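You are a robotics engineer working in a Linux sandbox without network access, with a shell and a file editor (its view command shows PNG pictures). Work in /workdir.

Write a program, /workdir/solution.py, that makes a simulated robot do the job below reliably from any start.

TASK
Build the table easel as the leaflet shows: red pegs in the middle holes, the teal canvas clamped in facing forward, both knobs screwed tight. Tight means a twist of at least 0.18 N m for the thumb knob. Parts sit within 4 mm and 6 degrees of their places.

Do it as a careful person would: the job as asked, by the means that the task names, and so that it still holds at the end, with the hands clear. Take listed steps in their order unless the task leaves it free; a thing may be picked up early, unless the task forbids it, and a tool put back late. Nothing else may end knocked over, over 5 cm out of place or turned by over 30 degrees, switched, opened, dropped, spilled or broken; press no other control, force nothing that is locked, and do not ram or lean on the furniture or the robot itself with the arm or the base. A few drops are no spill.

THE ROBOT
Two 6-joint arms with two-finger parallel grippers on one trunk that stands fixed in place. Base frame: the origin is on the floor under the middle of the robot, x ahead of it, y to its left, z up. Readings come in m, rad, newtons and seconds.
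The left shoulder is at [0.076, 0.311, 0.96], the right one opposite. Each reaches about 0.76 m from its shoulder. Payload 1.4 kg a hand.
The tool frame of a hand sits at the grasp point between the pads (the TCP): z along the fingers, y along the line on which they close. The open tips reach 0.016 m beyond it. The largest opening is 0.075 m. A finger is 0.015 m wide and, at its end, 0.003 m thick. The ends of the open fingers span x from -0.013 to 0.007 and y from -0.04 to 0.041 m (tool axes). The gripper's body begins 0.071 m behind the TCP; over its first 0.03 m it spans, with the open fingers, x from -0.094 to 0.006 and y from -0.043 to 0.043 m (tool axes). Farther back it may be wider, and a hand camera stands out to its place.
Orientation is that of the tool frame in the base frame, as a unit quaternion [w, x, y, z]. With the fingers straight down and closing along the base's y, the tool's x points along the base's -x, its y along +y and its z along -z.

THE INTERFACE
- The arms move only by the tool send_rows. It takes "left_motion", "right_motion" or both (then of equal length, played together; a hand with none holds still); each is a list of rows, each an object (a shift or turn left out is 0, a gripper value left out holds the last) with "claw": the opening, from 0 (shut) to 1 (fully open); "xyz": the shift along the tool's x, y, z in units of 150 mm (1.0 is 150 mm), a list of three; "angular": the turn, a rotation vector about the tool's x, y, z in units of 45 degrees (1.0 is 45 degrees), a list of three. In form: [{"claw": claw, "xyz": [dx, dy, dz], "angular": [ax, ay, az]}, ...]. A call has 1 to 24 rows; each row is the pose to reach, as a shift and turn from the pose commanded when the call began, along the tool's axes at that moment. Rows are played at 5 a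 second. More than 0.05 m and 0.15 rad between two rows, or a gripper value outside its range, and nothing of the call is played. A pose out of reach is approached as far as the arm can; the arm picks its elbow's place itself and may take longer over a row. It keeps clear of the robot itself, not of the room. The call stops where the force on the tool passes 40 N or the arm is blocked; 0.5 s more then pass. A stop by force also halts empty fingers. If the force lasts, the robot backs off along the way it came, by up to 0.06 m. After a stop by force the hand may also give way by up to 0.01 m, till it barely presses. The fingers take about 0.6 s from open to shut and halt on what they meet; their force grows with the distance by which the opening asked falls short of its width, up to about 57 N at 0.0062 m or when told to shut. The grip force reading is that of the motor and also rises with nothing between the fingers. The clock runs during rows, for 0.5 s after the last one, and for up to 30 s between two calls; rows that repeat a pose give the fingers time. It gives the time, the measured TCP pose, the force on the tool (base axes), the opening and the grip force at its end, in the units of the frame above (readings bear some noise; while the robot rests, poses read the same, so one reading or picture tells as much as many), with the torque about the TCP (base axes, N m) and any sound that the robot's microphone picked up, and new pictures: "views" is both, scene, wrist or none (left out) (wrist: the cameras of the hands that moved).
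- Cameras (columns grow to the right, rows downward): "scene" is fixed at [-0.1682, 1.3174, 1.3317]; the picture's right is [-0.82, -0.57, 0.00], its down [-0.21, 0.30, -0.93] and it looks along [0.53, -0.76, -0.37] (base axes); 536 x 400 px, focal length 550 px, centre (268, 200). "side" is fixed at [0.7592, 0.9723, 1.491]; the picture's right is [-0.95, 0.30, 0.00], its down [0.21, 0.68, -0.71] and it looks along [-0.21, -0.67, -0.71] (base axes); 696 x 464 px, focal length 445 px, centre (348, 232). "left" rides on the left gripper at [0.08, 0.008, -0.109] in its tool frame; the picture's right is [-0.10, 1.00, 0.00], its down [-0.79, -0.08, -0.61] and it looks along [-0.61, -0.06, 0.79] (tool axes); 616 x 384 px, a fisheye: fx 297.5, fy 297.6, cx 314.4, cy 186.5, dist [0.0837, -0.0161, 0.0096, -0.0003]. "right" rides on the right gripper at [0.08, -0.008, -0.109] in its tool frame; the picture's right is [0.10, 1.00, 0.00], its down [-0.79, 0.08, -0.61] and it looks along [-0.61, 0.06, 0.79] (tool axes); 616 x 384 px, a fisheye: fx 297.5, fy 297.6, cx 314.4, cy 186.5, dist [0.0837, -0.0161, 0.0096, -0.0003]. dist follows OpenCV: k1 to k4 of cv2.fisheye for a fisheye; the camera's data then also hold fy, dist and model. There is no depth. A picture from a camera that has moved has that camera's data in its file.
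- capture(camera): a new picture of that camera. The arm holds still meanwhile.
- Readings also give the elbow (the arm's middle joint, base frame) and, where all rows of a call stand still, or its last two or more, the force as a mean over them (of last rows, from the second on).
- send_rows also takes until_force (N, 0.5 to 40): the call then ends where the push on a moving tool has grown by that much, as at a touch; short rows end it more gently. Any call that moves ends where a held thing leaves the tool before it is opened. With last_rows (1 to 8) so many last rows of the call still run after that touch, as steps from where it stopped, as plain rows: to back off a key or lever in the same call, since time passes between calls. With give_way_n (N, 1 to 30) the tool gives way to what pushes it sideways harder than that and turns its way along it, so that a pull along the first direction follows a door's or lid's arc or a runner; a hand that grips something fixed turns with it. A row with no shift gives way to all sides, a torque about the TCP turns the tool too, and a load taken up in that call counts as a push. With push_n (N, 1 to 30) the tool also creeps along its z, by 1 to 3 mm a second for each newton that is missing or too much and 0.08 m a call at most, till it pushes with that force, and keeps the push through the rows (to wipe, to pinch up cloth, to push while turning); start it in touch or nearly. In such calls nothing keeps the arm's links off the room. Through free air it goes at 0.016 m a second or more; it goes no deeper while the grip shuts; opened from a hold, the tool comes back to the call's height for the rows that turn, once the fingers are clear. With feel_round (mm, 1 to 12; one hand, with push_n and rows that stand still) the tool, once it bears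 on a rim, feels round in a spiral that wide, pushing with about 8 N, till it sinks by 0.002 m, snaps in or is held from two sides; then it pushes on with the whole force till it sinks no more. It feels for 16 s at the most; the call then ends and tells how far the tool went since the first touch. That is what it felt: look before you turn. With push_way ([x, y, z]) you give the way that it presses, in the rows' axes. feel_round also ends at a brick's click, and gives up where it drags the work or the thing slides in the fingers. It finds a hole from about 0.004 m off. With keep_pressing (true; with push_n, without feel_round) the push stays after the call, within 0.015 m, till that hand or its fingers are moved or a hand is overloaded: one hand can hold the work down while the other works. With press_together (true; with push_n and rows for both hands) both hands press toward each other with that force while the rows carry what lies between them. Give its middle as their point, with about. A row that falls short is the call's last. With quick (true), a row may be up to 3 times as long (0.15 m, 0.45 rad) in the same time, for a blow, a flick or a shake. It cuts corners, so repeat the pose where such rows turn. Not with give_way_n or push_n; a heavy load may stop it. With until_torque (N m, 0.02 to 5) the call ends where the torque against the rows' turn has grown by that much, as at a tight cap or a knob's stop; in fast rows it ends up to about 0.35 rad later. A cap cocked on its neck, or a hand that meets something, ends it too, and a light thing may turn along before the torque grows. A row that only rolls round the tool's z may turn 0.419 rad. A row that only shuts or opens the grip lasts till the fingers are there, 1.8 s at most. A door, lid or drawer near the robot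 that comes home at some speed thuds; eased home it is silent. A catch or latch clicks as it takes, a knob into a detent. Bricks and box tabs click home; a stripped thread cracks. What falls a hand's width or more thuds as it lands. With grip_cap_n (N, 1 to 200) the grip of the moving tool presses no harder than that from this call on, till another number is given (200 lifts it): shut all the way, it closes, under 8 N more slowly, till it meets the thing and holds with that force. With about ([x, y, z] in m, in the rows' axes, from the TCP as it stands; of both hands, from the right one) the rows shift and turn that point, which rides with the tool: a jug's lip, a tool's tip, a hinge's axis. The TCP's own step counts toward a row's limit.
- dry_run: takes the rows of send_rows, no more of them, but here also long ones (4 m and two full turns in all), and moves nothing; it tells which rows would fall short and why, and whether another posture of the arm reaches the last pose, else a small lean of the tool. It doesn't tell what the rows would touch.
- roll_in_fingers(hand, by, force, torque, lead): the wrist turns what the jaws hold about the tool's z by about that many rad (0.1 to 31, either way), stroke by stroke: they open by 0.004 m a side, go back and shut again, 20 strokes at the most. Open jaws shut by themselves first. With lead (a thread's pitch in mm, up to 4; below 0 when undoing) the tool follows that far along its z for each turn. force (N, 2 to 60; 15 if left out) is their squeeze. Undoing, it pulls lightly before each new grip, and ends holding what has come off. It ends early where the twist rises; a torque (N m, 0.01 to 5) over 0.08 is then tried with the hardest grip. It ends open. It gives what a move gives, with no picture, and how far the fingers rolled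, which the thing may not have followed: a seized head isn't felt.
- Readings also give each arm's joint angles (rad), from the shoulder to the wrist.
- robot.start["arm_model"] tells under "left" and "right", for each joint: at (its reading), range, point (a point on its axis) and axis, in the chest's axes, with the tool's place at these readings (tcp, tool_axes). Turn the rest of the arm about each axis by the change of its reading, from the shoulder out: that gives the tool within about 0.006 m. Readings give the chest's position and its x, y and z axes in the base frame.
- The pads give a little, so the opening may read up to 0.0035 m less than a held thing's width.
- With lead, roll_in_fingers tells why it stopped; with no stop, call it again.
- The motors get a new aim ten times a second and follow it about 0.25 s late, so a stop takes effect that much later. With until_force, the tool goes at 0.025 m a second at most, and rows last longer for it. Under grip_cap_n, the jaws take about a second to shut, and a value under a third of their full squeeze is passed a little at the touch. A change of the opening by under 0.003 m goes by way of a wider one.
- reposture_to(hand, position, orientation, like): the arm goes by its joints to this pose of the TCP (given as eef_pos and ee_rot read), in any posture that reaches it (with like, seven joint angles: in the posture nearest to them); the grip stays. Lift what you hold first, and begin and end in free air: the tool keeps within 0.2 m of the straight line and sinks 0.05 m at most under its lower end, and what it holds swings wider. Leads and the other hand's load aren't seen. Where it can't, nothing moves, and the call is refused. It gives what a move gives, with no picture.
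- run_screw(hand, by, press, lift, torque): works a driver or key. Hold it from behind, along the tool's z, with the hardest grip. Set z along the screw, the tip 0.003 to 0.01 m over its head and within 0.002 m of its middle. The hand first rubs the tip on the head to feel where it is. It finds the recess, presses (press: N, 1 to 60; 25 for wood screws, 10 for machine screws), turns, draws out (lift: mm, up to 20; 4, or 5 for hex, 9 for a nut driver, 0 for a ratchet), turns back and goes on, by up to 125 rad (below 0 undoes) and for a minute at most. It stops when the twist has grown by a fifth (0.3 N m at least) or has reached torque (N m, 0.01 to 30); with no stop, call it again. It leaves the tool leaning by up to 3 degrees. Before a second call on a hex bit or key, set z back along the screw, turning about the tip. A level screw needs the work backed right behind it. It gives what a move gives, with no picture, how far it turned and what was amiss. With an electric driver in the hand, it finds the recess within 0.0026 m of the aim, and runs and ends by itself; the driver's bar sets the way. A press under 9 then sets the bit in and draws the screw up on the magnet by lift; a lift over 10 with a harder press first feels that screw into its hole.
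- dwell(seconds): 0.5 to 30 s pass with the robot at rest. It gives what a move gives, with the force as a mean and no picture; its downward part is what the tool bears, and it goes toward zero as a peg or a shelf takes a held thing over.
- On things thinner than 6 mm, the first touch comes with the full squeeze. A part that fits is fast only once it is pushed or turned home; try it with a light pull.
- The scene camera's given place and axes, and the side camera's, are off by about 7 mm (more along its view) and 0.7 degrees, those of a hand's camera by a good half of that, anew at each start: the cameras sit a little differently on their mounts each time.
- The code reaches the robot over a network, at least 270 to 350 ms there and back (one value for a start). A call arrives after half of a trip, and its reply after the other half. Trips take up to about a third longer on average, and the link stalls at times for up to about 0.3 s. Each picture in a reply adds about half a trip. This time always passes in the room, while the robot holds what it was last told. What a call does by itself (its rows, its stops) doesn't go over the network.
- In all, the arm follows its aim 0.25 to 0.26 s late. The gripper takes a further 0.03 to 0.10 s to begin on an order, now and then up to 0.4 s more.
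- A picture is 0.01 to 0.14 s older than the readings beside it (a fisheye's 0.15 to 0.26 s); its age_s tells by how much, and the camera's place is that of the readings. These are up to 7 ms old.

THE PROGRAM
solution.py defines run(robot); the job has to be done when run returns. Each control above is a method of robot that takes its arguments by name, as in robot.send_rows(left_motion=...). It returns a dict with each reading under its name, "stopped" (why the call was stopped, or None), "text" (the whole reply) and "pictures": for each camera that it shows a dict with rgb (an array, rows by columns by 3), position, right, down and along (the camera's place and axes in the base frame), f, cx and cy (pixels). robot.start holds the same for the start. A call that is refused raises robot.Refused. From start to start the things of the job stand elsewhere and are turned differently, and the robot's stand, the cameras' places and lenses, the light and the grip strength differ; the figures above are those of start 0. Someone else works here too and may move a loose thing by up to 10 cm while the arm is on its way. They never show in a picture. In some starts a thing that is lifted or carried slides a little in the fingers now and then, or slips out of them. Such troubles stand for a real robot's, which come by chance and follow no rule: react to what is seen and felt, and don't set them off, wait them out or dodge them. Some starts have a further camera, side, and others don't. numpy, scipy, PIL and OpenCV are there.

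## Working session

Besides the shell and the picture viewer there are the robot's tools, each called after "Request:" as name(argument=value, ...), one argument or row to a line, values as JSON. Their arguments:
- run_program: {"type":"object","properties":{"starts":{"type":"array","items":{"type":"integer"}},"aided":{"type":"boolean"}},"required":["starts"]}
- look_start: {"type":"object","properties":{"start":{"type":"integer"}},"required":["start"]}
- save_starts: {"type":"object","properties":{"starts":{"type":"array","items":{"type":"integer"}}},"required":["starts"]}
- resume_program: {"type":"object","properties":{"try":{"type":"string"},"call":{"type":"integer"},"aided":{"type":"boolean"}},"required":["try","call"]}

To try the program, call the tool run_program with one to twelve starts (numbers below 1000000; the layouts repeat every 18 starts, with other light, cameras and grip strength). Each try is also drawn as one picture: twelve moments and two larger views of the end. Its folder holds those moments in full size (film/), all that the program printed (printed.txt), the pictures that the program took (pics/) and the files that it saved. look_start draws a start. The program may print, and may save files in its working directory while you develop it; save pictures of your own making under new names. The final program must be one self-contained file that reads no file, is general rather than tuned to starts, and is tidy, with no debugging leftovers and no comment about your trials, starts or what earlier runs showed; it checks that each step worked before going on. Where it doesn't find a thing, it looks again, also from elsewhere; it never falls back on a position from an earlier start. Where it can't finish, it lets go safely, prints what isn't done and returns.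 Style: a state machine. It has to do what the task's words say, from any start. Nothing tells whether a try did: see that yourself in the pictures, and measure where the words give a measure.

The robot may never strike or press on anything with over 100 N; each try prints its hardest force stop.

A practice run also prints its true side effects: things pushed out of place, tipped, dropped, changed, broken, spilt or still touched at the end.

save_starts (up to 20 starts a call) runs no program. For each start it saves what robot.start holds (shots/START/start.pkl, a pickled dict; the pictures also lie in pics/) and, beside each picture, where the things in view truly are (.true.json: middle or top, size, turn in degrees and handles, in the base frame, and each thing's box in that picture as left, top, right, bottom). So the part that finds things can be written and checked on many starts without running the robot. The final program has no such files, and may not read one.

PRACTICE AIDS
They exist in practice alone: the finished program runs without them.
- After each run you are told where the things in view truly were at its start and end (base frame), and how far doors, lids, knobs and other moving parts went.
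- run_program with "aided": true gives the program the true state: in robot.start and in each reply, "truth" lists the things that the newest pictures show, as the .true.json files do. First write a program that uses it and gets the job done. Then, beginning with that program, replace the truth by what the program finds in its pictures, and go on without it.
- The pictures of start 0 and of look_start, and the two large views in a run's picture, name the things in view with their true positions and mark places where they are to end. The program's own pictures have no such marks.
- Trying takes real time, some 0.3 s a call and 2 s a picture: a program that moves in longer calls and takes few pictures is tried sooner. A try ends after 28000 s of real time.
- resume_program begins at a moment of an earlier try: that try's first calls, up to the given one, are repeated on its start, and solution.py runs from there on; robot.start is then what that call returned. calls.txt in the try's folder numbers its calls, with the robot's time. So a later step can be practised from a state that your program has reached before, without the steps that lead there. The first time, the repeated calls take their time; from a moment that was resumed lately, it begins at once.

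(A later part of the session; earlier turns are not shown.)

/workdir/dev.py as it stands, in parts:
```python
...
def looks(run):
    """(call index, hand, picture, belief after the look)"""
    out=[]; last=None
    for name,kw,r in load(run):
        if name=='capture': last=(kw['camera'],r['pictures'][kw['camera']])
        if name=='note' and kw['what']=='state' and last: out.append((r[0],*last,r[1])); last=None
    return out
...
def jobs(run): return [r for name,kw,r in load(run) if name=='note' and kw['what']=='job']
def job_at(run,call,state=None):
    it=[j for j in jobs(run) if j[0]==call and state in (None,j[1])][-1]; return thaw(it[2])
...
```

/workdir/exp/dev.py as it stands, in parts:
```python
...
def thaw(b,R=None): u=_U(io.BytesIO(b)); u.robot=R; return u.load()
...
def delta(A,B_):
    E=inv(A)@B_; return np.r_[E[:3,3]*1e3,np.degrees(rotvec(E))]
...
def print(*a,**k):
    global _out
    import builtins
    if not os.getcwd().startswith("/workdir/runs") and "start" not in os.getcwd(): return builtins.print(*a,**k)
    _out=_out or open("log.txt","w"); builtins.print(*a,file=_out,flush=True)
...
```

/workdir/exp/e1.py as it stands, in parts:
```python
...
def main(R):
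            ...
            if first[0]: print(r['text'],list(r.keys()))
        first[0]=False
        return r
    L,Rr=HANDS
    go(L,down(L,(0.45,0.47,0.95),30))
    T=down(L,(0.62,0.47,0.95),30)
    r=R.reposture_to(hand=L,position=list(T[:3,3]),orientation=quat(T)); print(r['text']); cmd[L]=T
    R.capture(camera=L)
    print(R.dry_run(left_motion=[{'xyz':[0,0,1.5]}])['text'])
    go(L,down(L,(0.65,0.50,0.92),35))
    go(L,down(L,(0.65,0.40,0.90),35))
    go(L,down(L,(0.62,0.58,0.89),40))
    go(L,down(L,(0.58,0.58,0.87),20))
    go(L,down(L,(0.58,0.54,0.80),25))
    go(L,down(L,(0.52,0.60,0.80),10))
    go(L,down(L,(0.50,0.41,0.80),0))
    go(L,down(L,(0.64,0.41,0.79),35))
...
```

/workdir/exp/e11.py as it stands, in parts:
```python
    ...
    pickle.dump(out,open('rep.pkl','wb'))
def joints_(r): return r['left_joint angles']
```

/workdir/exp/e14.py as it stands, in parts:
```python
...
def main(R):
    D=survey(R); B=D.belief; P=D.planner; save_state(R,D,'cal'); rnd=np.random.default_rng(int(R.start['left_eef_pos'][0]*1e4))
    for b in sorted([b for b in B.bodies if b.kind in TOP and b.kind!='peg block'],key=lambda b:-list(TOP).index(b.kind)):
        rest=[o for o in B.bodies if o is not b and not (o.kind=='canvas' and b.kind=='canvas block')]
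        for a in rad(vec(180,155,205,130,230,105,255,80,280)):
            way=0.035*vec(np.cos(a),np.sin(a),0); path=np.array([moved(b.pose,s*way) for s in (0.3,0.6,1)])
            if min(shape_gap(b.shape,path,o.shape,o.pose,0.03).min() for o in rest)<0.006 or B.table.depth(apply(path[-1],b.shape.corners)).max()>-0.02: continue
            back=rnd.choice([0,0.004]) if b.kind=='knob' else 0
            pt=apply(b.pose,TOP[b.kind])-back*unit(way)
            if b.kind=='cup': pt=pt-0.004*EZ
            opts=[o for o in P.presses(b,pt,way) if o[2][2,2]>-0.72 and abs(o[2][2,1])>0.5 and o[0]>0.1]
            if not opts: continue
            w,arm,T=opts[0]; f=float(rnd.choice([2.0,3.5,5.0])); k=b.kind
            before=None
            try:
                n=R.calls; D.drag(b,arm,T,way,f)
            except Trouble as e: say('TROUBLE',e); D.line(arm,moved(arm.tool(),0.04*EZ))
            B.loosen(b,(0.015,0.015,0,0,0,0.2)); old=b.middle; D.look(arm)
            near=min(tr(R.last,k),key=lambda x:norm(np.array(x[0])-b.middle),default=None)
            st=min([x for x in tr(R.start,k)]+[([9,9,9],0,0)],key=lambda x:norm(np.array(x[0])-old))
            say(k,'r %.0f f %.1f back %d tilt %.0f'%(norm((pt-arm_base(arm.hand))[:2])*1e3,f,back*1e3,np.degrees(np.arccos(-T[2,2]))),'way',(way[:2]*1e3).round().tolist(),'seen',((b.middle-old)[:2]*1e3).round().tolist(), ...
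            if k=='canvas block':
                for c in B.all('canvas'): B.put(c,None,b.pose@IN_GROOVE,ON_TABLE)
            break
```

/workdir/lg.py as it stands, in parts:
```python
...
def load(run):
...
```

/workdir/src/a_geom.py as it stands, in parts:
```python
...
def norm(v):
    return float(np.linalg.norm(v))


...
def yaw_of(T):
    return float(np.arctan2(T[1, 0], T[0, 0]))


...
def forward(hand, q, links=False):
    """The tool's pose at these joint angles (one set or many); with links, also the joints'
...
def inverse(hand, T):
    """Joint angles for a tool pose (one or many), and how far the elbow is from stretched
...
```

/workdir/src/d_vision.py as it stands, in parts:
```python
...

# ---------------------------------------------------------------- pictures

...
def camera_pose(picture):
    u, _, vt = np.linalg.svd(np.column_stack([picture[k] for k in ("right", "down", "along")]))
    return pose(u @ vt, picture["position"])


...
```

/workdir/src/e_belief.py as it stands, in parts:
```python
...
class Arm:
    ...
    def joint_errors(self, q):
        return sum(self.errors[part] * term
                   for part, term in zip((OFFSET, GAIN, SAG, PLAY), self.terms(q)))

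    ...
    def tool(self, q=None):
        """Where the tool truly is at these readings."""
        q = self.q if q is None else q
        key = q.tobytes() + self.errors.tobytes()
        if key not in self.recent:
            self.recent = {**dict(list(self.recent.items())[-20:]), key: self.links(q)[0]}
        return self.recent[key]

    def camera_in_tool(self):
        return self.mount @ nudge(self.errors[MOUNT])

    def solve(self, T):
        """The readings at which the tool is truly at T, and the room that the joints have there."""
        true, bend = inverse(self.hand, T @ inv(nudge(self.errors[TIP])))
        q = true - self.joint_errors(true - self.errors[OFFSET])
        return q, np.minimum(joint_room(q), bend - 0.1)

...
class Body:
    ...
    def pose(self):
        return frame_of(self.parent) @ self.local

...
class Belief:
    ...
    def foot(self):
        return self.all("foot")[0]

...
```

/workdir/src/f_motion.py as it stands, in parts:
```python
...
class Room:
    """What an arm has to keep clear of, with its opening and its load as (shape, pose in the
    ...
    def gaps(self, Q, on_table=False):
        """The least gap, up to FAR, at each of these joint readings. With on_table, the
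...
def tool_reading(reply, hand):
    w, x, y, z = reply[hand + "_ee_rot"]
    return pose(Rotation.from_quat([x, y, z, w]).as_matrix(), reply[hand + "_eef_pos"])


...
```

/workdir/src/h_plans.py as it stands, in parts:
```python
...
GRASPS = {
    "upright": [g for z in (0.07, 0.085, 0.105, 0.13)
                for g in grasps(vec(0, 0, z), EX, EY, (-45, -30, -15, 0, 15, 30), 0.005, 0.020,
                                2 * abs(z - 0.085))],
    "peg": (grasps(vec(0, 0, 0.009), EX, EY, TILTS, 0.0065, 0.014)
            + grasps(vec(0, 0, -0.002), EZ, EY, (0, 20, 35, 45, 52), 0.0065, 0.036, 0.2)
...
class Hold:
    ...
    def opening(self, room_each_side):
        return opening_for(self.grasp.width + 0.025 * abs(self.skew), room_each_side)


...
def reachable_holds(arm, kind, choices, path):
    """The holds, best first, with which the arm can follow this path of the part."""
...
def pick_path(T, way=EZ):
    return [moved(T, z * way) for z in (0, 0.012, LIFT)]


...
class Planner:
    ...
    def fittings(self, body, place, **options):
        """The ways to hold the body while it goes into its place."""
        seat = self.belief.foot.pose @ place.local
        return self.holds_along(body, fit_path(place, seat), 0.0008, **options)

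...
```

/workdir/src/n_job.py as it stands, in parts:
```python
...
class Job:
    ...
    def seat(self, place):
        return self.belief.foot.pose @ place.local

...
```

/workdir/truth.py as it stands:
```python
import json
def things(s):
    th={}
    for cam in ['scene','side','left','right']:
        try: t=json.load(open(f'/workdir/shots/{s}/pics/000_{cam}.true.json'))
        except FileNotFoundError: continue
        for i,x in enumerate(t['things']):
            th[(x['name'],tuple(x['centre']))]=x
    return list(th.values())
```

View /workdir/tmp/a.png

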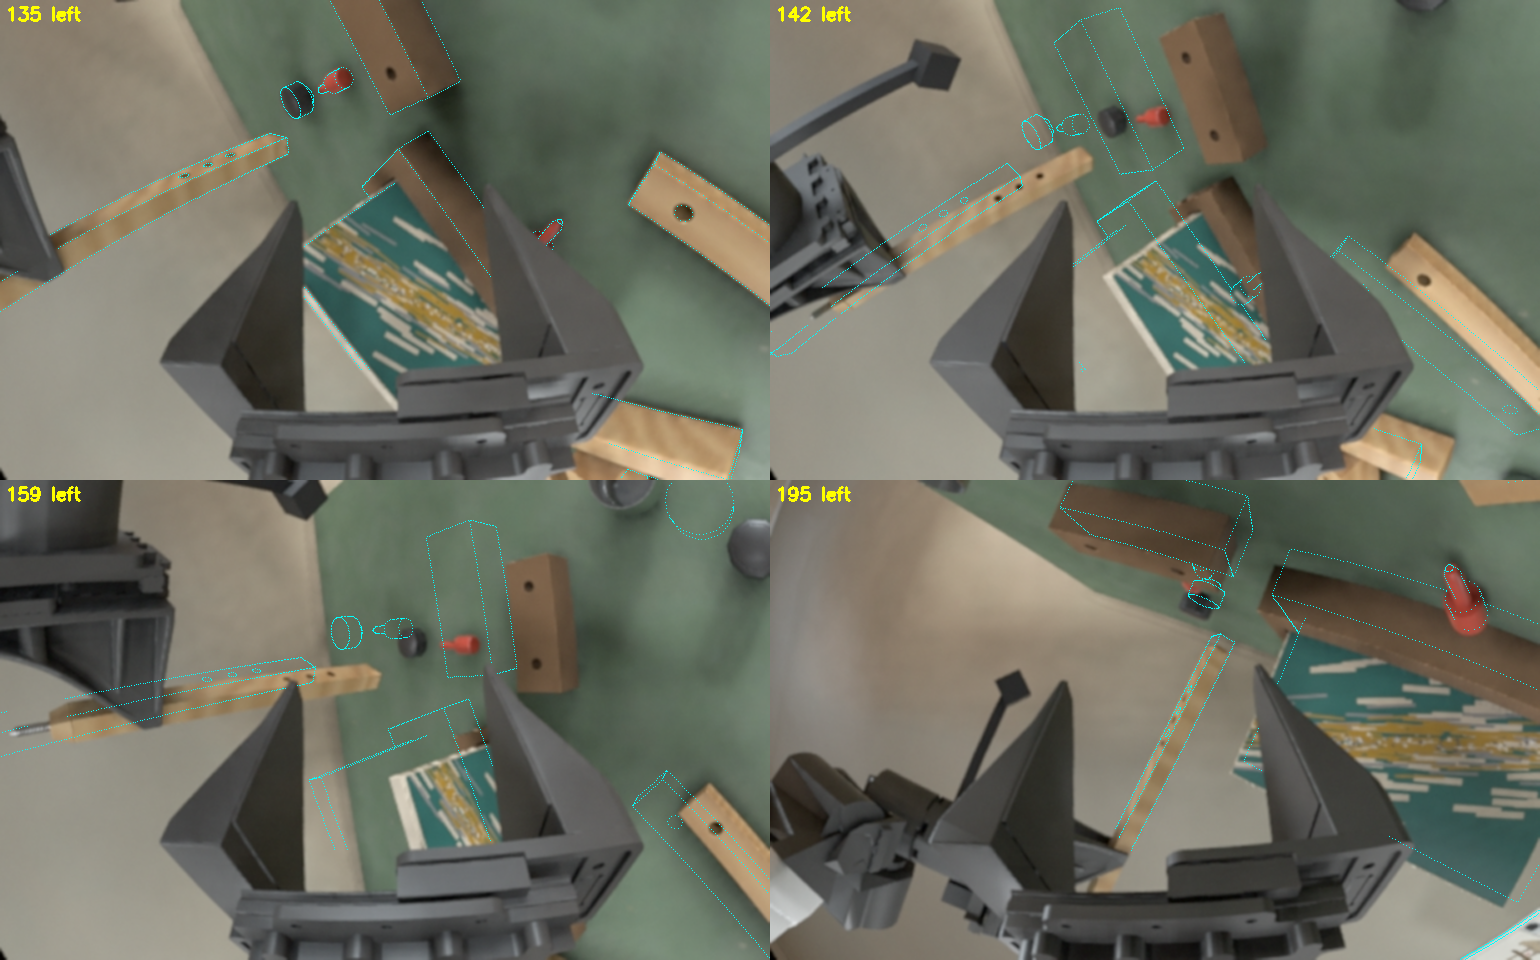

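```bash
cd /workdir; export OMP_NUM_THREADS=1 OPENBLAS_NUM_THREADS=1; sed -n 1,59p src/d_vision.py; cat > t1.py <<'E'
from dev import *
n=0; last=None
for name,kw,r in load('runs/021_start110'):
    if name in('note','start'): continue
    n+=1
    if n in (124,125,140,141,142,158,159,194,195):
        if name=='capture':
            p=r['pictures'][kw['camera']]; print(n,name,p['position'],p['along'],p.get('age_s'))
        else:
            print(n,name,list(kw),len(kw.get('left_motion',[])),r['time_s'],r['stopped'],r['left_eef_pos'],np.degrees(r['left_joint angles']).round(1),r['left_contact_force'],r['text'][:200].replace('\n',' | '))
    if n>200: break
for it in looks('runs/021_start110'):
    if it[0] in (125,142,159,195):
        B=thaw(it[3]); a=B.arms[it[1]]; print(it[0], forward(a.hand,a.q)[:3,3], (forward(a.hand,a.q)@a.mount)[:3,3], (a.tool()@a.camera_in_tool())[:3,3], np.degrees(a.joint_errors(a.q)).round(1), inverse(a.hand,forward(a.hand,a.q))[1])
E
python3 t1.py; sed -n '/^def forward/,$p' src/a_geom.py
```

```text
from c_parts import *

# ---------------------------------------------------------------- pictures

# Colours as log(red / green), log(blue / green) and log(brightness), all against the table's:
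# the middle and the spread of each.
COLOURS = {
    "table": ((0.0, 0.0, 0.0), (0.045, 0.05, 0.7)),
    "wood": ((0.42, -0.17, 0.4), (0.09, 0.09, 0.7)),
    "brown": ((0.43, -0.07, -0.35), (0.07, 0.08, 0.45)),
    "maroon": ((0.51, -0.01, -0.2), (0.09, 0.09, 0.6)),
    "red": ((1.1, 0.05, -0.2), (0.25, 0.15, 0.7)),
    "black": ((0.19, 0.18, -0.75), (0.08, 0.09, 0.5)),
    "steel": ((0.17, 0.15, -0.1), (0.08, 0.09, 1.0)),
    "teal": ((-0.55, 0.12, -0.1), (0.25, 0.12, 0.6)),
    "linen": ((0.26, 0.05, 0.3), (0.07, 0.08, 0.6)),
    "white": ((0.24, 0.15, 0.7), (0.08, 0.09, 0.35)),
}
USUAL_TABLE_COLOUR = vec(-0.2, -0.2, 5.5)


class Lens:
    """How a hand's fisheye camera maps the room onto its pixels."""

    def __init__(self, picture):
        self.focal = vec(picture["f"], picture.get("fy", picture["f"]))
        self.centre, self.bend = vec(picture["cx"], picture["cy"]), np.array(picture["dist"], float)
        self.size = vec(*np.shape(picture["rgb"])[1::-1])

    def project(self, points):
        """Pixels of points that are given in the camera's frame."""
        off_axis = np.hypot(points[..., 0], points[..., 1]) + 1e-12
        t = np.minimum(np.arctan2(off_axis, points[..., 2]), 1.6)
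        k, t2 = self.bend, t * t
        scale = t * (1 + t2 * (k[0] + t2 * (k[1] + t2 * (k[2] + t2 * k[3])))) / off_axis
        return self.centre + self.focal * points[..., :2] * scale[..., None]

    def inside(self, pixels, border=3):
        return ((pixels > border) & (pixels < self.size - 1 - border)).all(-1)


class View(Lens):
    """A picture of a hand's camera, with what the robot read when it was taken."""

    def __init__(self, arms, hand, picture):
        super().__init__(picture)
        self.hand, table_colour = hand, arms[hand].table_colour
        self.postures = {side: (arm.q, arm.opening) for side, arm in arms.items()}
        self.q = inverse(hand, camera_pose(picture) @ inv(arms[hand].mount))[0]
        self.image = cv2.GaussianBlur(np.array(picture["rgb"], np.float32), (0, 0), 0.6)
        red, green, blue = np.moveaxis(cv2.GaussianBlur(self.image, (0, 0), 0.5) + 4, 2, 0)
        tints = np.log(np.dstack([red / green, blue / green, red + green + blue]))
        table = (np.abs(tints[..., :2] - table_colour[:2]).max(2) < 0.13) & (tints[..., 0] < -0.05)
        self.table_colour = np.median(tints[table], 0) if table.mean() > 0.03 else table_colour
        self.tints = tints - np.float32(self.table_colour)
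        self.likenesses = {}

    def hands(self, belief):
        """Both hands as they stood when the picture was taken, as (shape, pose)."""
124 send_rows ['left_motion'] 5 352.0 None [0.5925, -0.1448, 0.8174] [  38.7   78.4    0.0   28.1   32.7  100.2   95.0] [-0.2, -0.1, 1.4] time_s: 352.0 | left_eef_pos: [0.5925, -0.1448, 0.8174] | left_ee_rot: [0.213, -0.467, 0.809, -0.286] | left_contact_force: [-0.2, -0.1, 1.4] | left_wrist_torque: [0.04, 0.04, -0.04] | left_opening: 0.0751 | left
125 capture [   0.5   -0.2    0.9] [   0.8    0.3   -0.5] 0.215
140 send_rows ['left_motion'] 24 397.5 None [0.5422, -0.1382, 0.8879] [  42.9   60.4    0.0   45.2   38.9  107.1  101.4] [1.2, 0.2, 0.1] time_s: 397.5 | left_eef_pos: [0.5422, -0.1382, 0.8879] | left_ee_rot: [0.228, -0.499, 0.799, -0.244] | left_contact_force: [1.2, 0.2, 0.1] | left_wrist_torque: [0.0, 0.02, -0.01] | left_opening: 0.0751 | left_gr
141 send_rows ['left_motion'] 4 399.1 None [0.5553, -0.1751, 0.8019] [  44.5   82.5    0.0   21.3   40.4  107.3  103.7] [0.6, -1.2, 0.0] time_s: 399.1 | left_eef_pos: [0.5553, -0.1751, 0.8019] | left_ee_rot: [0.22, -0.505, 0.795, -0.254] | left_contact_force: [0.6, -1.2, 0.0] | left_wrist_torque: [0.04, 0.06, -0.05] | left_opening: 0.0751 | left_g
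142 capture [   0.5   -0.2    0.9] [   0.8    0.4   -0.5] 0.209
158 send_rows ['left_motion'] 4 460.5 None [0.5931, -0.1823, 0.8338] [  39.1   81.5    0.0   24.5   27.8   90.8  111.3] [0.8, -1.0, 0.1] time_s: 460.5 | left_eef_pos: [0.5931, -0.1823, 0.8338] | left_ee_rot: [0.107, -0.544, 0.742, -0.377] | left_contact_force: [0.8, -1.0, 0.1] | left_wrist_torque: [0.01, 0.01, -0.02] | left_opening: 0.0751 | left_
159 capture [   0.5   -0.2    0.9] [   0.7    0.2   -0.7] 0.203
194 send_rows ['right_motion'] 0 578.1 None [0.5955, -0.1734, 0.8127] [  41.5   79.2    0.0   33.2    9.8   98.8   35.4] [1.7, -1.4, 1.1] time_s: 578.1 | left_eef_pos: [0.5955, -0.1734, 0.8127] | left_ee_rot: [0.42, 0.009, 0.873, -0.248] | left_contact_force: [1.7, -1.4, 1.1] | left_wrist_torque: [0.06, 0.01, -0.02] | left_opening: 0.0751 | left_gr
195 capture [   0.5   -0.1    0.8] [   1.0   -0.3    0.1] 0.194
125 [   0.6   -0.1    0.8] [   0.5   -0.2    0.9] [   0.5   -0.2    0.9] [  -0.7   -0.0   -0.5   -2.2    1.4    1.6] 0.2440555023995349
142 [   0.6   -0.2    0.8] [   0.5   -0.2    0.9] [   0.5   -0.2    0.9] [  -0.6    0.1   -0.6   -2.4    1.5    1.6] 0.12695346035356248
159 [   0.6   -0.2    0.8] [   0.5   -0.2    0.9] [   0.5   -0.2    0.9] [  -0.5    0.2   -0.7   -2.4    1.5    1.6] 0.19148504498868404
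195 [   0.6   -0.2    0.8] [   0.5   -0.1    0.8] [   0.5   -0.1    0.8] [  -0.8   -0.2   -0.9   -2.8    1.6    1.6] 0.3435596675257461
def forward(hand, q, links=False):
    """The tool's pose at these joint angles (one set or many); with links, also the joints'
    places and axes."""
    steps = ((0, 0, 0), (0.02, 0, 0), (0, 0, UPPER_ARM), (FOREARM[0], 0, FOREARM[1]),
             (0, 0, -WRIST_LINK), (0, 0, 0))
    angles = q - vec(0, 0, np.pi / 2, np.pi / 2, 0, 0)
    R, p, places, ways = axis_turns(2, 0 * angles[..., 0]), arm_base(hand), [], []
    for k, (axis, step) in enumerate(zip((2, 1, 1, 1, 0, 2), steps)):
        p = p + R @ step
        places.append(p)
        ways.append(R[..., axis])
        R = R @ axis_turns(axis, angles[..., k])
    T = np.zeros(R.shape[:-2] + (4, 4))
    T[..., :3, :3] = R @ TOOL_DOWN
    T[..., :3, 3], T[..., 3, 3] = p - T[..., :3, :3] @ WRIST_IN_TOOL, 1
    return (T, np.stack(places, -2), np.stack(ways, -2)) if links else T


def inverse(hand, T):
    """Joint angles for a tool pose (one or many), and how far the elbow is from stretched
    (below 0: out of reach)."""
    x, y, z = np.moveaxis(T[..., :3, :3] @ WRIST_IN_TOOL + T[..., :3, 3] - arm_base(hand), -1, 0)
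    q0 = np.arctan2(y, x)
    M = axis_turns(2, -q0) @ T[..., :3, :3] @ TOOL_DOWN
    pitch = np.arctan2(M[..., 0, 2], M[..., 2, 2])
    q4 = -np.arcsin(np.clip(M[..., 1, 2], -1, 1))
    q5 = np.arctan2(M[..., 1, 0], M[..., 1, 1])
    r = np.hypot(x, y) - 0.02 + WRIST_LINK * np.sin(pitch)
    h = z + WRIST_LINK * np.cos(pitch)
    fore, kink = np.hypot(*FOREARM), np.arctan2(FOREARM[1], FOREARM[0])
    cos_bend = (r * r + h * h - UPPER_ARM ** 2 - fore ** 2) / (2 * UPPER_ARM * fore)
    bend = np.arccos(np.clip(cos_bend, -1, 1))
    q1 = np.arctan2(r, h) - np.arctan2(fore * np.sin(bend), UPPER_ARM + fore * np.cos(bend))
    q2 = bend + kink
    q = np.stack([q0, q1, q2, wrap(pitch - q1 - q2 + np.pi), q4, q5], -1)
    return q, bend - np.maximum(cos_bend - 1, 0)


def joint_room(q):
    """How far the joints keep from their limits."""
    return np.minimum(q - JOINT_LOW, JOINT_HIGH - q).min(-1)
```

```bash
cd /workdir; export OMP_NUM_THREADS=1 OPENBLAS_NUM_THREADS=1; grep -n "look . 19[0-9] " runs/021_start110/log.txt | cut -c1-200; cat > t1.py <<'E'
from dev import *
import glob
rows=[]
for run in sorted(glob.glob('runs/021_*')):
    q={}
    for l in open(run+'/log.txt'):
        m=re.match(r'  look (.) (\d+) (.*)',l)
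        if m:
            f=[(float(a),int(b)) for a,b in re.findall(r'(\d\.\d\d)/(\d+)',m[3])]
            if f: q[int(m[2])]=sum(a*b for a,b in f)/sum(b for a,b in f)
    n=0; hist=[]
    for name,kw,r in load(run):
        if name in('note','start'): continue
        n+=1
        if name=='capture' and n in q and hist and hist[-1][0]=='send_rows':
            h=kw['camera']; _,k,r1=hist[-1]
            if h+'_motion' in k:
                R_=k[h+'_motion']; 
                prev=[x for x in hist[:-1] if x[0]!='capture' and isinstance(x[2],dict)]
                if prev:
                    dq=np.abs(np.array(r1[h+'_joint angles'])-prev[-1][2][h+'_joint angles']).max()
                    P=np.array([x['xyz'] for x in R_])*150; st=np.linalg.norm(np.diff(np.vstack([np.zeros(3),P]),axis=0),axis=1)
                    rows.append((q[n],run[-3:],n,len(R_),round(np.degrees(dq)),st[-5:].round(0),round(r1['time_s']-prev[-1][2]['time_s'],1),round(inverse(h,tool_reading(r1,h))[1],2)))
        hist=hist[-3:]+[(name,kw,{a:b for a,b in r.items() if a!='pictures'} if isinstance(r,dict) else r)]
rows.sort(key=lambda x:x[0])
for x in rows[:22]: print('%.2f'%x[0],*x[1:])
print(len(rows))
print('short calls'); 
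for x in rows:
    if x[3]<=5 and x[4]>8: print('%.2f'%x[0],*x[1:])
E
python3 t1.py
```

```text
206:  look r 190 lea 0.57/46 upr 0.84/68 can 0.57/19
207:  look l 193 lea 0.46/19 upr 0.77/117 can 0.81/64 can 0.60/52 peg 0.84/63 peg 0.95/32 peg 0.87/7 kno 0.85/22
208:  look l 195 lea 0.39/19 upr 0.67/112 can 0.00/67 can 0.04/56 peg 0.24/74 peg 0.65/27 peg 0.00/6 kno 0.04/23
214:  look r 199 upr 0.85/69 peg 0.94/26
0.15 110 142 4 24 [  40.0   32.0   16.0    0.0] 1.6 0.13
0.17 110 159 4 37 [  39.0   31.0   16.0    0.0] 1.7 0.19
0.19 109 144 5 17 [   9.0   20.0   20.0   10.0    0.0] 3.5 0.36
0.38 117 530 6 5 [  11.0   12.0    9.0    5.0    0.0] 2.0 0.63
0.44 109 56 8 2 [  20.0   19.0   16.0   13.0    5.0] 4.2 1.93
0.44 109 49 23 145 [  23.0   23.0   19.0    9.0    0.0] 7.0 1.96
0.46 117 524 12 12 [  23.0   22.0   19.0   15.0    6.0] 4.4 0.65
0.48 113 102 22 112 [  16.0   16.0   15.0    8.0    0.0] 6.9 0.63
0.50 109 53 10 3 [  19.0   18.0   16.0   13.0    5.0] 3.8 1.94
0.50 115 627 6 6 [   9.0   12.0    9.0    5.0    0.0] 2.0 1.19
0.53 115 677 9 23 [  40.0   30.0   32.0   16.0    0.0] 2.6 1.46
0.54 115 240 19 104 [  12.0   12.0   10.0    5.0    0.0] 7.6 1.05
0.55 109 93 10 68 [   5.0   43.0   31.0   15.0    0.0] 4.5 2.2
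0.56 117 103 15 89 [  16.0   15.0   13.0    7.0    0.0] 5.8 1.99
0.57 115 530 12 4 [  22.0   21.0   18.0   14.0    6.0] 4.1 0.28
0.57 110 746 12 3 [  17.0   16.0   14.0   11.0    5.0] 4.1 1.54
0.57 109 142 20 150 [  40.0   39.0   32.0   16.0    0.0] 6.8 0.68
0.57 113 577 2 0 [   0.0    0.0] 1.4 1.13
0.58 115 58 15 5 [  27.0   25.0   22.0   17.0    7.0] 4.6 0.87
0.59 117 522 8 31 [  40.0   40.0   32.0   16.0    0.0] 2.5 0.48
0.59 117 101 16 83 [  11.0   10.0    8.0    4.0    0.0] 5.5 0.44
0.59 109 67 2 0 [   0.0    0.0] 1.5 1.88
934
short calls
0.15 110 142 4 24 [  40.0   32.0   16.0    0.0] 1.6 0.13
0.17 110 159 4 37 [  39.0   31.0   16.0    0.0] 1.7 0.19
0.19 109 144 5 17 [   9.0   20.0   20.0   10.0    0.0] 3.5 0.36
0.70 113 123 4 19 [  40.0   32.0   16.0    0.0] 1.6 1.87
0.70 115 621 5 22 [  30.0   39.0   32.0   16.0    0.0] 1.8 1.19
0.71 115 40 5 14 [  39.0   39.0   32.0   16.0    0.0] 1.9 1.02
0.73 113 887 4 9 [  24.0   19.0   10.0    0.0] 1.7 0.36
0.73 117 284 5 14 [  40.0   39.0   31.0   16.0    0.0] 1.9 0.91
0.76 117 588 5 37 [   8.0    9.0    7.0    4.0    0.0] 3.3 1.25
0.76 110 706 5 10 [  39.0   39.0   31.0   16.0    0.0] 1.9 0.79
0.77 115 881 4 35 [  28.0   31.0   16.0    0.0] 1.6 0.85
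0.77 117 605 5 11 [  40.0   40.0   32.0   16.0    0.0] 1.9 0.97
0.77 110 193 5 45 [  35.0   39.0   31.0   16.0    0.0] 1.9 0.32
0.78 117 326 5 15 [  39.0   39.0   31.0   15.0    0.0] 1.9 1.79
0.78 110 402 4 9 [  39.0   31.0   16.0    0.0] 1.6 1.67
0.78 115 68 5 12 [  40.0   40.0   32.0   16.0    0.0] 1.8 0.99
0.79 109 83 4 10 [  13.0   15.0    8.0    0.0] 2.6 1.64
0.79 113 69 5 38 [  23.0   23.0   18.0    9.0    0.0] 1.9 2.04
0.80 108 127 5 10 [  39.0   39.0   31.0   16.0    0.0] 1.8 0.94
0.81 117 435 4 9 [  39.0   31.0   15.0    0.0] 1.6 1.16
0.83 113 240 4 11 [  30.0   24.0   12.0    0.0] 1.6 1.61
0.83 115 249 5 21 [  24.0   24.0   19.0    9.0    0.0] 1.8 1.12
0.83 110 125 5 11 [  39.0   39.0   31.0   10.0    0.0] 1.9 0.25
0.84 110 562 5 10 [  39.0   39.0   31.0   16.0    0.0] 1.8 0.93
0.84 113 481 5 14 [  37.0   37.0   30.0   15.0    0.0] 1.8 1.04
0.85 113 702 5 23 [  24.0   24.0   19.0    9.0    0.0] 1.8 0.78
0.86 115 897 5 13 [  39.0   39.0   31.0   16.0    0.0] 1.8 2.0
0.88 110 1014 5 17 [   3.0    1.0    1.0    0.0    0.0] 1.9 1.12
0.88 117 771 3 11 [  19.0   10.0    0.0] 1.5 0.88
0.90 115 477 3 9 [  31.0   16.0    0.0] 1.4 0.97
0.90 117 90 4 9 [  31.0   25.0   13.0    0.0] 1.8 0.51
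0.91 110 840 5 19 [  15.0   21.0   21.0   10.0    0.0] 2.6 1.66
0.92 117 36 4 10 [  13.0   14.0    7.0    0.0] 2.8 1.59
```

```bash
cd /workdir; cat src/g_survey.py; sed -n 1,149p src/f_motion.py
```

```text
from f_motion import *

# ---------------------------------------------------------------- looking

# Joint angles, in degrees, from which the hands' cameras see the whole table between them.
SURVEY = {
    "left": ((-26, 5, 92, 81, 1, 26), (-32, 40, 49, 80, 12, 22), (-17, 35, 61, 72, 6, -39),
             (15, 19, 91, 70, -10, 40), (22, 20, 76, 63, 11, -31), (38, 10, 88, 81, -7, -39)),
    "right": ((41, 21, 74, 78, 9, -31), (37, 42, 46, 80, -13, -32), (21, 24, 84, 66, 8, -72),
              (3, 33, 65, 62, -5, 46), (12, 19, 77, 73, -20, -2), (6, -5, 102, 81, 0, 4)),
}
PARKED = vec(1.0, -0.05, 1.45, 1.2, 0, 0)


def parked(arm):
    return PARKED * vec(SIDE[arm.hand], 1, 1, 1, 1, 1)


def table_outline(belief, views):
    """The table's top as a flat solid, from where the pictures show its colour."""
    x, y = np.meshgrid(np.arange(0.1, 1.1, 0.005), np.arange(-0.8, 1.1, 0.005), indexing="ij")
    cells = np.dstack([x, y, np.full(x.shape, TABLE_Z)])
    green = np.zeros(x.shape, bool)
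    for view in views:
        seen = apply(inv(belief.camera(view)), cells)
        pixels = view.project(seen)
        green |= (view.inside(pixels) & (np.linalg.norm(seen, axis=2) < 0.6)
                  & (sample(view.likeness(("table",)), pixels) > 0.6))
    labels, _ = ndimage.label(ndimage.binary_opening(green, iterations=2))
    top = cells[labels == 1 + np.argmax(np.bincount(labels.ravel())[1:])]
    top = top[ConvexHull(top[:, :2]).vertices]
    return Solid(np.vstack([top - EZ, top + EZ]))


def vantages(arm, point, room, distances, random, count=1500):
    """Clear postures from which the arm's camera looks at the point past its own fingers."""
    out = point - arm_base(arm.hand)
    R = (axis_turns(2, np.arctan2(out[1], out[0]) + random.uniform(-0.5, 0.5, count))
         @ axis_turns(1, -random.uniform(-0.1, 1.6, count))
         @ axis_turns(0, random.uniform(-0.9, 0.9, count))
         @ axis_turns(2, random.uniform(-1.8, 1.8, count)) @ TOOL_DOWN)
    rays = np.column_stack([random.uniform(-0.4, 0.4, count), random.uniform(-0.42, -0.18, count),
                            np.ones(count)])
    rays *= (random.uniform(*distances, count) / np.linalg.norm(rays, axis=1))[:, None]
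    poses = np.tile(np.eye(4), (count, 1, 1))
    poses[:, :3, :3] = R
    poses[:, :3, 3] = point - np.einsum("nij,nj->ni", R, apply(arm.camera_in_tool(), rays))
    Q, spare = arm.solve(poses)
    Q = Q[spare > 0.08][:150]
    return Q[room.gaps(Q) > TRAVEL_GAP] if len(Q) else Q


def shown(arm, q, points, placed):
    """How well the arm's camera would show each of these points on the table from a posture."""
    T = arm.tool(q)
    camera = T @ arm.camera_in_tool()
    seen = apply(inv(camera), points)
    free = ~hidden(camera[:3, 3], points, placed + hand_shapes(arm.opening, T), 0.008)
    distance = np.linalg.norm(seen, axis=1)
    steep = (camera[2, 3] - TABLE_Z) / distance
    return arm.lens.inside(arm.lens.project(seen), 20) * free * np.minimum(0.42 * steep / distance, 1)


def best_vantages(belief, arm, other, points, bodies, room):
    """Postures for a look, first those whose picture would tell most about how the two bodies
    stand to each other at these points."""
    pivot = np.mean(points, axis=0)
    J = np.vstack([belief.jacobian(body, pivot) for body in bodies])
    prior = np.diag(np.tile(vec(4e-4, 4e-4, 4e-4, 4e-3, 4e-3, 4e-3) ** 2, 3))
    prior[:12, :12] += J @ belief.spread @ J.T
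    prior[12:, 12:] *= 50
    between = np.vstack([lever(shift(*pivot), point)[:3] for point in points])
    between = np.hstack([between, -between, 0 * between])
    scored = []
    for q in vantages(arm, pivot, room, (0.11, 0.32), belief.random)[:30]:
        T = arm.tool(q)
        precision = np.linalg.inv(prior)
        for k, body in enumerate(bodies):
            others = ([(b.shape, b.pose) for b in belief.bodies if b is not body]
                      + hand_shapes(arm.opening, T) + other.gripper())
            camera = T @ arm.camera_in_tool()
            outline = Outline(arm.lens, camera, body.looks_from(camera[:3, 3])[0], body.pose, pivot, others, [])
            A = np.zeros((len(outline.pixels), 18))
            A[:, 6 * k:6 * k + 6], A[:, 12:] = outline.jacobian, -outline.jacobian
            precision += A.T @ (A * outline.weight[:, None] * 0.3)
        scored.append((np.sqrt(np.trace(between @ np.linalg.inv(precision) @ between.T) / len(points))
                       + 1e-4 * joint_way(q, arm.q), q))
    return [q for _, q in sorted(scored, key=lambda pair: pair[0])]
from e_belief import *

# ---------------------------------------------------------------- keeping clear

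FAR = 0.03
TRAVEL_GAP = 0.018
LINK_RADIUS = 0.042


class Trouble(Exception):
    """A step did not work; the text says what was seen or felt."""


class Stopped(Trouble):
    """A move ended early: on a force, on a torque or because the arm was blocked."""


class Unsuited(Trouble):
    """The easel does not stand well for a step."""


def link_balls(places):
    """Centres of balls that cover an arm from its shoulder to its wrist."""
    shares = np.linspace(0, 1, 6)[:, None]
    return np.concatenate([places[..., k, None, :] * (1 - shares) + places[..., k + 1, None, :] * shares
                           for k in (1, 2)] + [places[..., 4:5, :]], -2)


def lowest(shape, poses):
    """How far the shape keeps above the table at each pose."""
    return (poses[:, 2, :3] @ shape.corners.T).min(1) + poses[:, 2, 3] - TABLE_Z


def hand_gaps(poses, opening, obstacles, on_table=False):
    """The least gap, up to FAR, of a hand at each of these poses. With on_table, the fingertips
    may come down to the table."""
    fingers = jaws(round(opening * 1000))
    gaps = [lowest(PALM, poses), lowest(CAMERA, poses), np.full(len(poses), FAR)]
    tips = lowest(fingers, poses)
    gaps.append(np.where(tips > -0.0015, FAR, tips) if on_table else tips)
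    gaps += [shape_gap(shape, poses, still, T, FAR)
             for shape in (fingers, PALM, CAMERA) for still, T in obstacles]
    return np.min(gaps, axis=0)


class Room:
    """What an arm has to keep clear of, with its opening and its load as (shape, pose in the
    tool)."""

    def __init__(self, arm, opening, obstacles, load=None, other=None):
        self.arm, self.opening, self.load = arm, opening, load
        self.obstacles, self.other = list(obstacles), other

    def gaps(self, Q, on_table=False):
        """The least gap, up to FAR, at each of these joint readings. With on_table, the
        fingertips and the load may come down to the table."""
        poses, places, _ = self.arm.links(np.atleast_2d(Q))
        balls, trunk = link_balls(places), [(TRUNK, np.eye(4))]
        gaps = [hand_gaps(poses, self.opening, self.obstacles + trunk, on_table)]
        moving = [(shape, poses) for shape in (jaws(round(self.opening * 1000)), PALM, CAMERA)]
        if self.load:
            shape, where = self.load[0], poses @ self.load[1]
            moving.append((shape, where))
            gaps += [shape_gap(shape, where, still, T, FAR) for still, T in self.obstacles + trunk]
            gaps += [] if on_table else [lowest(shape, where)]
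        for still, T in self.obstacles:
            gaps.append(still.gap(apply(inv(T), balls), FAR + LINK_RADIUS).min(1) - LINK_RADIUS)
        if self.other:
            gaps += self.gaps_to_other_arm(moving, balls)
        return np.min(gaps, axis=0)

    def gaps_to_other_arm(self, moving, balls):
        extra = 0.012
        T, places, _ = self.other.links(self.other.q)
        theirs, reach = link_balls(places), FAR + LINK_RADIUS + extra
        gaps = [np.linalg.norm(balls[:, :, None] - theirs, axis=3).min((1, 2)) - 2 * LINK_RADIUS]
        for shape, where in moving:
            local = (theirs - where[:, None, :3, 3]) @ where[:, :3, :3]
            gaps.append(shape.gap(local, reach).min(1) - LINK_RADIUS)
        for still in (jaws(round(self.other.opening * 1000)), PALM, CAMERA):
            gaps.append(still.gap(apply(inv(T), balls), reach).min(1) - LINK_RADIUS)
            gaps += [shape_gap(shape, where, still, T, FAR + extra) for shape, where in moving]
        return [gap - extra for gap in gaps]

    def route(self, start, goal, random, patience):
        """Waypoints of a clear way between two postures, or None. Two trees of ways grow from
        the ends; near the ends, the way may be as tight as they are."""
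        ends, widening = np.minimum(self.gaps([start, goal]) - 0.002, TRAVEL_GAP), 0.25

        def advance(a, b):
            """How far from a toward b the way is clear."""
            Q = np.linspace(a, b, 2 + int(joint_way(a, b) / 0.010))
            needed = np.minimum(np.minimum(ends[0] + widening * joint_way(Q, start),
                                           ends[1] + widening * joint_way(Q, goal)), TRAVEL_GAP)
            for first in range(1, len(Q), 16):
                tight = np.flatnonzero(self.gaps(Q[first:first + 16]) < needed[first:first + 16])
                if len(tight):
                    return Q[max(first + tight[0] - 2, 0)]
            return b

        if advance(start, goal) is goal:
            return [start, goal]
        trees = [[start]], [[goal]]
        for attempt in range(patience):
            mine, theirs = trees[attempt % 2], trees[1 - attempt % 2]
            widening = 0.25 / (1 + attempt / 40)
            way = mine[random.integers(len(mine)) * (random.random() < 0.7)]
            via = advance(way[-1], self.waypoint(way[-1], theirs[0][0], attempt, random))
            if joint_way(via, way[-1]) < 0.015:
                continue
            mine.append(way + [via])
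            for rest in (theirs[0], min(theirs, key=lambda w: joint_way(w[-1], via)))[len(theirs) == 1:]:
                if advance(via, rest[-1]) is rest[-1]:
                    way = mine[-1] + rest[::-1]
                    way, k = way[::-1] if attempt % 2 else way, 1
                    while k < len(way) - 1:
                        if advance(way[k - 1], way[k + 1]) is way[k + 1]:
                            del way[k]
                        else:
                            k += 1
                    return way
        return None

    def waypoint(self, near, far, attempt, random):
        """A posture worth trying on the way: raised, drawn back, and more random as attempts fail."""
        wild = min(attempt / 60, 1) * random.random()
        q = near + random.uniform(0, 0.6) ** 2 * (far - near) * (random.random() > wild)
        T = forward(self.arm.hand, q + random.normal(0, 0.02 + 0.3 * wild ** 2, 6))
        inward = unit((arm_base(self.arm.hand) - T[:3, 3]) * vec(1, 1, 0))
        T = moved(T, random.uniform(0, 0.4) ** 2 * EZ + random.uniform(0, 0.33) ** 2 * inward
                  - random.uniform(0, 0.3) ** 2 * T[:3, 2] + random.normal(0, 0.06 * wild, 3))
        return np.clip(inverse(self.arm.hand, T)[0], JOINT_LOW + 0.05, JOINT_HIGH - 0.05)


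def joint_way(a, b):
    """About how far the hand's farthest point travels between two postures."""
    return np.linalg.norm((a - b) * vec(0.55, 0.5, 0.4, 0.28, 0.22, 0.14), axis=-1)


# ---------------------------------------------------------------- moving the arms

# How far a joint's command has to lead before friction lets the joint follow.
STICTION = vec(4, 17, 13, 13, 10, 7) * 1e-3
SHAKE = STICTION * vec(1, 1, -1, 1, 1, 1)
STIFFNESS = vec(80, 80, 80, 10, 10, 10)
DROOP = vec(0, 1.5, 3.3, -1, 0, 0) * 1e-3
WEIGHT = {"upright": 0.4, "ledge": 1.1, "canvas": 0.6, "clamp": 0.5, "rail": 0.2}
```

```bash
cd /workdir; awk '/== FETCH canvas/{f=1} f' runs/021_start117/log.txt | awk '/== .* clamp/{exit} {print}' | grep -v "cand \|teal\|   way" | cut -c1-190 | tail -62
```

```text
 adv 1.0 [   1.8   -0.3    3.0   -0.0   -0.4   -0.1]
  look l 548 lea 0.69/82 upr 0.87/46 can 0.33/44
  look r 549 foo 0.85/51 led 0.75/54 upr 0.64/46 upr 0.70/45 can 0.62/82
seen [   1.7   -1.3    3.6    0.6   -0.6   -0.6] [([0.565, 0.233, 0.905], 6.0, 11)]
  entered canvas 0 [   0.0   -0.0]
 adv -1.4 [   2.1   -2.0    2.5   -0.4   -0.7   -0.1]
 adv -2.5 [   3.0   -2.9    2.6   -0.6   -0.6    0.0]
 adv -2.4 [  -0.2   -2.6    3.1   -0.3   -0.6   -0.2]
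  look l 553 lea 0.66/82 upr 0.80/55 can 0.33/48
  look r 554 foo 0.82/51 led 0.74/53 upr 0.62/45 upr 0.73/46 can 0.64/78
seen [  -0.5   -3.5    4.2    0.6   -1.0   -1.5] [([0.563, 0.231, 0.906], 7.0, 12)]
 adv -0.8 [   0.2   -3.0    2.6   -0.5   -0.5   -0.3]
 adv -2.4 [   1.5   -3.5    2.6   -0.6   -0.7   -0.2]
 adv -2.4 [   3.5   -2.1    3.5   -0.5   -1.0   -0.2]
 adv -1.5 [   0.6   -3.0    3.1   -0.7   -0.6   -0.4]
  look l 559 lea 0.73/84 upr 0.88/57 can 0.39/58
  look r 560 foo 0.83/51 led 0.73/53 upr 0.66/45 upr 0.73/46 can 0.64/78
seen [   0.4   -4.2    4.3   -0.6   -0.7   -1.2] [([0.565, 0.232, 0.906], 8.0, 13)]
 adv -0.7 [   0.4   -3.2    2.8   -0.6   -0.2   -0.7]
 adv -2.2 [   0.6   -4.5    2.4   -0.6   -0.4   -0.8]
 adv -2.6 [   1.0   -3.4    2.8   -0.4   -0.6   -0.5]
 adv -2.2 [   1.8   -4.7    2.9   -0.5   -0.7   -0.7]
  look l 565 lea 0.64/85 upr 0.77/63 can 0.38/58
  look r 566 foo 0.83/51 led 0.77/52 upr 0.68/45 upr 0.73/46 can 0.64/78
seen [   2.2   -4.9    4.9   -0.3   -1.0   -1.4] [([0.567, 0.231, 0.906], 8.0, 13)]
  look l 569 lea 0.67/84 upr 0.89/43 can 0.16/37
  look r 570 foo 0.85/53 led 0.74/53 upr 0.66/45 upr 0.72/44 can 0.63/76
released [   2.7   -2.7    3.5    0.8    0.3    0.4] [([0.569, 0.235, 0.904], 12.0, 18)] [([0.56, 0.244, 0.769], 10.0, 0)]
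== CHOOSE canvas 5 call 571 t 1450 cpu 328
== CHECK canvas 5 call 571 t 1450 cpu 328
  misplacement canvas [   3.0   -3.5    3.5] 1.0
  look l 573 foo 0.91/52 lea 0.86/55 led 0.88/83 upr 0.74/26 upr 0.92/66 can 0.94/32 peg 0.37/5
  look r 575 foo 0.73/101 lea 0.86/21 led 0.74/35 upr 0.61/43 upr 0.77/27 can 0.64/88
  misplacement canvas [   6.2   -2.2    2.8] 5.8
Trouble while trying to see whether the part is home, and push it home if not: no hand can get at the canvas to push it home
   at reseat:2558 < check:3350
== RECOVER canvas 5 call 575 t 1458 cpu 331
== CHOOSE canvas 5 call 575 t 1458 cpu 331
== CHECK canvas 5 call 575 t 1458 cpu 331
  misplacement canvas [   6.2   -2.2    2.8] 5.8
  look l 578 foo 0.70/65 led 0.92/65 upr 0.82/68 upr 0.60/85 can 0.38/89
  look r 580 foo 0.82/88 lea 0.73/26 led 0.84/33 upr 0.65/47 upr 0.64/31 can 0.70/67
  misplacement canvas [   5.3   -5.1    1.4] 6.3
Trouble while trying to see whether the part is home, and push it home if not: no hand can get at the canvas to push it home
   at reseat:2558 < check:3350
== RECOVER canvas 5 call 580 t 1471 cpu 334
== CHOOSE canvas 5 call 580 t 1471 cpu 334
== CHECK canvas 5 call 580 t 1471 cpu 334
  misplacement canvas [   5.3   -5.1    1.4] 6.3
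  look l 582 foo 0.75/108 lea 0.70/54 led 0.88/24 upr 0.87/102 upr 0.98/51 can 0.43/31
  look r 584 foo 0.86/85 lea 0.78/82 led 0.88/75 upr 0.62/27 upr 0.70/72 can 0.84/16
  misplacement canvas [   6.2   -3.9    1.8] 6.2
Trouble while trying to see whether the part is home, and push it home if not: no hand can get at the canvas to push it home
   at reseat:2558 < check:3350
== RECOVER canvas 5 call 584 t 1484 cpu 337
== CHOOSE canvas 5 call 584 t 1484 cpu 337
== CHECK canvas 5 call 584 t 1484 cpu 337
  misplacement canvas [   6.2   -3.9    1.8] 6.2
  look l 586 foo 0.83/171 lea 0.81/62 led 0.94/44 upr 0.80/86 upr 0.67/88 can 0.63/66
  look r 588 foo 0.78/107 lea 0.82/71 led 0.83/91 upr 0.50/31 upr 0.70/75 can 0.76/25
  misplacement canvas [   5.6   -4.6    2.6] 6.8
== CHOOSE canvas 5 call 588 t 1492 cpu 339
```

```bash
cd /workdir; export OMP_NUM_THREADS=1 OPENBLAS_NUM_THREADS=1; cat > t1.py <<'E'
from dev import *
np.set_printoptions(precision=1,suppress=True,linewidth=200)
print([(j[0],j[1]) for j in jobs('runs/021_start117') if 500<j[0]<600])
J=job_at('runs/021_start117',575,'CHECK'); b=J.place.body; P=J.planner
print(delta(J.seat(J.place),b.pose), J.belief.foot.pose[:3,3]*1e3, np.degrees(yaw_of(J.belief.foot.pose)))
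way=J.seat(J.place)[:3,2]
for T in (b.pose,J.seat(J.place)):
  path=pick_path(T,way)
  for a in J.arms.values():
    hs=reachable_holds(a,'canvas',GRASPS['canvas'],path)
    for h in hs:
        Q=a.solve(np.array(path)@h.T)[0]
        g={o.kind:round(Room(a,h.opening(0.007),[(o.shape,o.pose if o is not b else T)]).gaps(Q if o is not b else Q[:1],True).min()*1e3,1) for o in J.belief.bodies if o.parent is J.belief.foot or o is J.belief.foot}
        print(a.hand,GRASPS['canvas'].index(h.grasp),'%.2f'%h.worth,g)
print([ (h.arm.hand,GRASPS['canvas'].index(h.grasp),round(h.worth,2),round(h.gap*1e3,1)) for h in P.fittings(b,J.place)])
E
python3 t1.py; grep -n "take canvas" runs/021*/log.txt
```

```text
[(506, 'FETCH'), (506, 'ARRANGE'), (519, 'FETCH'), (571, 'CHECK'), (575, 'RECOVER'), (575, 'CHECK'), (580, 'RECOVER'), (580, 'CHECK'), (584, 'RECOVER'), (584, 'CHECK'), (588, 'SWEEP'), (588, 'FETCH')]
[ 5.8 -7.2  3.1 -5.7  0.5  1.1] [550.2 259.3 739.9] 11.809464410958777
left 21 0.98 {'foot': np.float64(30.0), 'ledge': np.float64(30.0), 'upright': np.float64(-4.2), 'canvas': np.float64(7.0), 'peg': np.float64(30.0)}
left 17 0.97 {'foot': np.float64(30.0), 'ledge': np.float64(30.0), 'upright': np.float64(-4.1), 'canvas': np.float64(7.0), 'peg': np.float64(30.0)}
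left 13 0.97 {'foot': np.float64(30.0), 'ledge': np.float64(30.0), 'upright': np.float64(-4.2), 'canvas': np.float64(7.0), 'peg': np.float64(30.0)}
left 29 0.97 {'foot': np.float64(30.0), 'ledge': np.float64(30.0), 'upright': np.float64(-4.2), 'canvas': np.float64(7.0), 'peg': np.float64(30.0)}
left 25 0.97 {'foot': np.float64(30.0), 'ledge': np.float64(30.0), 'upright': np.float64(-4.1), 'canvas': np.float64(7.0), 'peg': np.float64(30.0)}
left 9 0.97 {'foot': np.float64(30.0), 'ledge': np.float64(30.0), 'upright': np.float64(-4.0), 'canvas': np.float64(7.0), 'peg': np.float64(30.0)}
left 33 0.96 {'foot': np.float64(30.0), 'ledge': np.float64(30.0), 'upright': np.float64(-6.1), 'canvas': np.float64(7.0), 'peg': np.float64(30.0)}
left 37 0.94 {'foot': np.float64(30.0), 'ledge': np.float64(30.0), 'upright': np.float64(-6.9), 'canvas': np.float64(7.0), 'peg': np.float64(30.0)}
left 5 0.65 {'foot': np.float64(30.0), 'ledge': np.float64(30.0), 'upright': np.float64(-4.1), 'canvas': np.float64(7.0), 'peg': np.float64(30.0)}
right 1 0.97 {'foot': np.float64(30.0), 'ledge': np.float64(30.0), 'upright': np.float64(-4.0), 'canvas': np.float64(6.9), 'peg': np.float64(30.0)}
right 5 0.95 {'foot': np.float64(30.0), 'ledge': np.float64(30.0), 'upright': np.float64(-4.1), 'canvas': np.float64(6.9), 'peg': np.float64(30.0)}
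left 21 0.98 {'foot': np.float64(30.0), 'ledge': np.float64(30.0), 'upright': np.float64(2.0), 'canvas': np.float64(7.0), 'peg': np.float64(30.0)}
left 17 0.98 {'foot': np.float64(30.0), 'ledge': np.float64(30.0), 'upright': np.float64(1.9), 'canvas': np.float64(7.0), 'peg': np.float64(30.0)}
left 13 0.97 {'foot': np.float64(30.0), 'ledge': np.float64(30.0), 'upright': np.float64(2.0), 'canvas': np.float64(7.0), 'peg': np.float64(30.0)}
left 29 0.97 {'foot': np.float64(30.0), 'ledge': np.float64(30.0), 'upright': np.float64(2.0), 'canvas': np.float64(7.0), 'peg': np.float64(30.0)}
left 25 0.97 {'foot': np.float64(30.0), 'ledge': np.float64(30.0), 'upright': np.float64(1.4), 'canvas': np.float64(7.0), 'peg': np.float64(30.0)}
left 9 0.97 {'foot': np.float64(30.0), 'ledge': np.float64(30.0), 'upright': np.float64(2.0), 'canvas': np.float64(7.0), 'peg': np.float64(30.0)}
left 33 0.96 {'foot': np.float64(30.0), 'ledge': np.float64(30.0), 'upright': np.float64(-6.0), 'canvas': np.float64(7.0), 'peg': np.float64(30.0)}
left 37 0.94 {'foot': np.float64(30.0), 'ledge': np.float64(30.0), 'upright': np.float64(-6.3), 'canvas': np.float64(7.0), 'peg': np.float64(30.0)}
left 5 0.50 {'foot': np.float64(30.0), 'ledge': np.float64(30.0), 'upright': np.float64(2.0), 'canvas': np.float64(7.0), 'peg': np.float64(30.0)}
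right 1 0.97 {'foot': np.float64(30.0), 'ledge': np.float64(30.0), 'upright': np.float64(1.9), 'canvas': np.float64(6.9), 'peg': np.float64(30.0)}
right 5 0.96 {'foot': np.float64(30.0), 'ledge': np.float64(30.0), 'upright': np.float64(2.0), 'canvas': np.float64(6.9), 'peg': np.float64(30.0)}
[('left', 21, np.float64(0.71), np.float64(2.0)), ('left', 13, np.float64(0.7), np.float64(2.0)), ('left', 17, np.float64(0.7), np.float64(1.9)), ('left', 29, np.float64(0.7), np.float64(2.0)), ('right', 5, np.float64(0.7), np.float64(2.0)), ('right', 1, np.float64(0.7), np.float64(1.9)), ('left', 9, np.float64(0.69), np.float64(2.0)), ('left', 25, np.float64(0.67), np.float64(1.4)), ('left', 5, np.float64(0.23), np.float64(2.0)), ('right', 9, np.float64(0.19), np.float64(1.9))]
runs/021_start110/log.txt:709:  take canvas 1.18 left 21 skew 0 
runs/021_start113/log.txt:466:  take canvas 1.15 right 18 skew 0 
runs/021_start115/log.txt:461:  take canvas 1.15 right 14 skew 0 
runs/021_start115/log.txt:496:  take canvas 0.79 right 14 skew 0 
runs/021_start115/log.txt:531:  take canvas 0.44 right 14 skew 0 
runs/021_start115/log.txt:596:  take canvas 0.01 left 14 skew -24 
runs/021_start117/log.txt:560:  take canvas 0.95 left 13 skew 16 
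```

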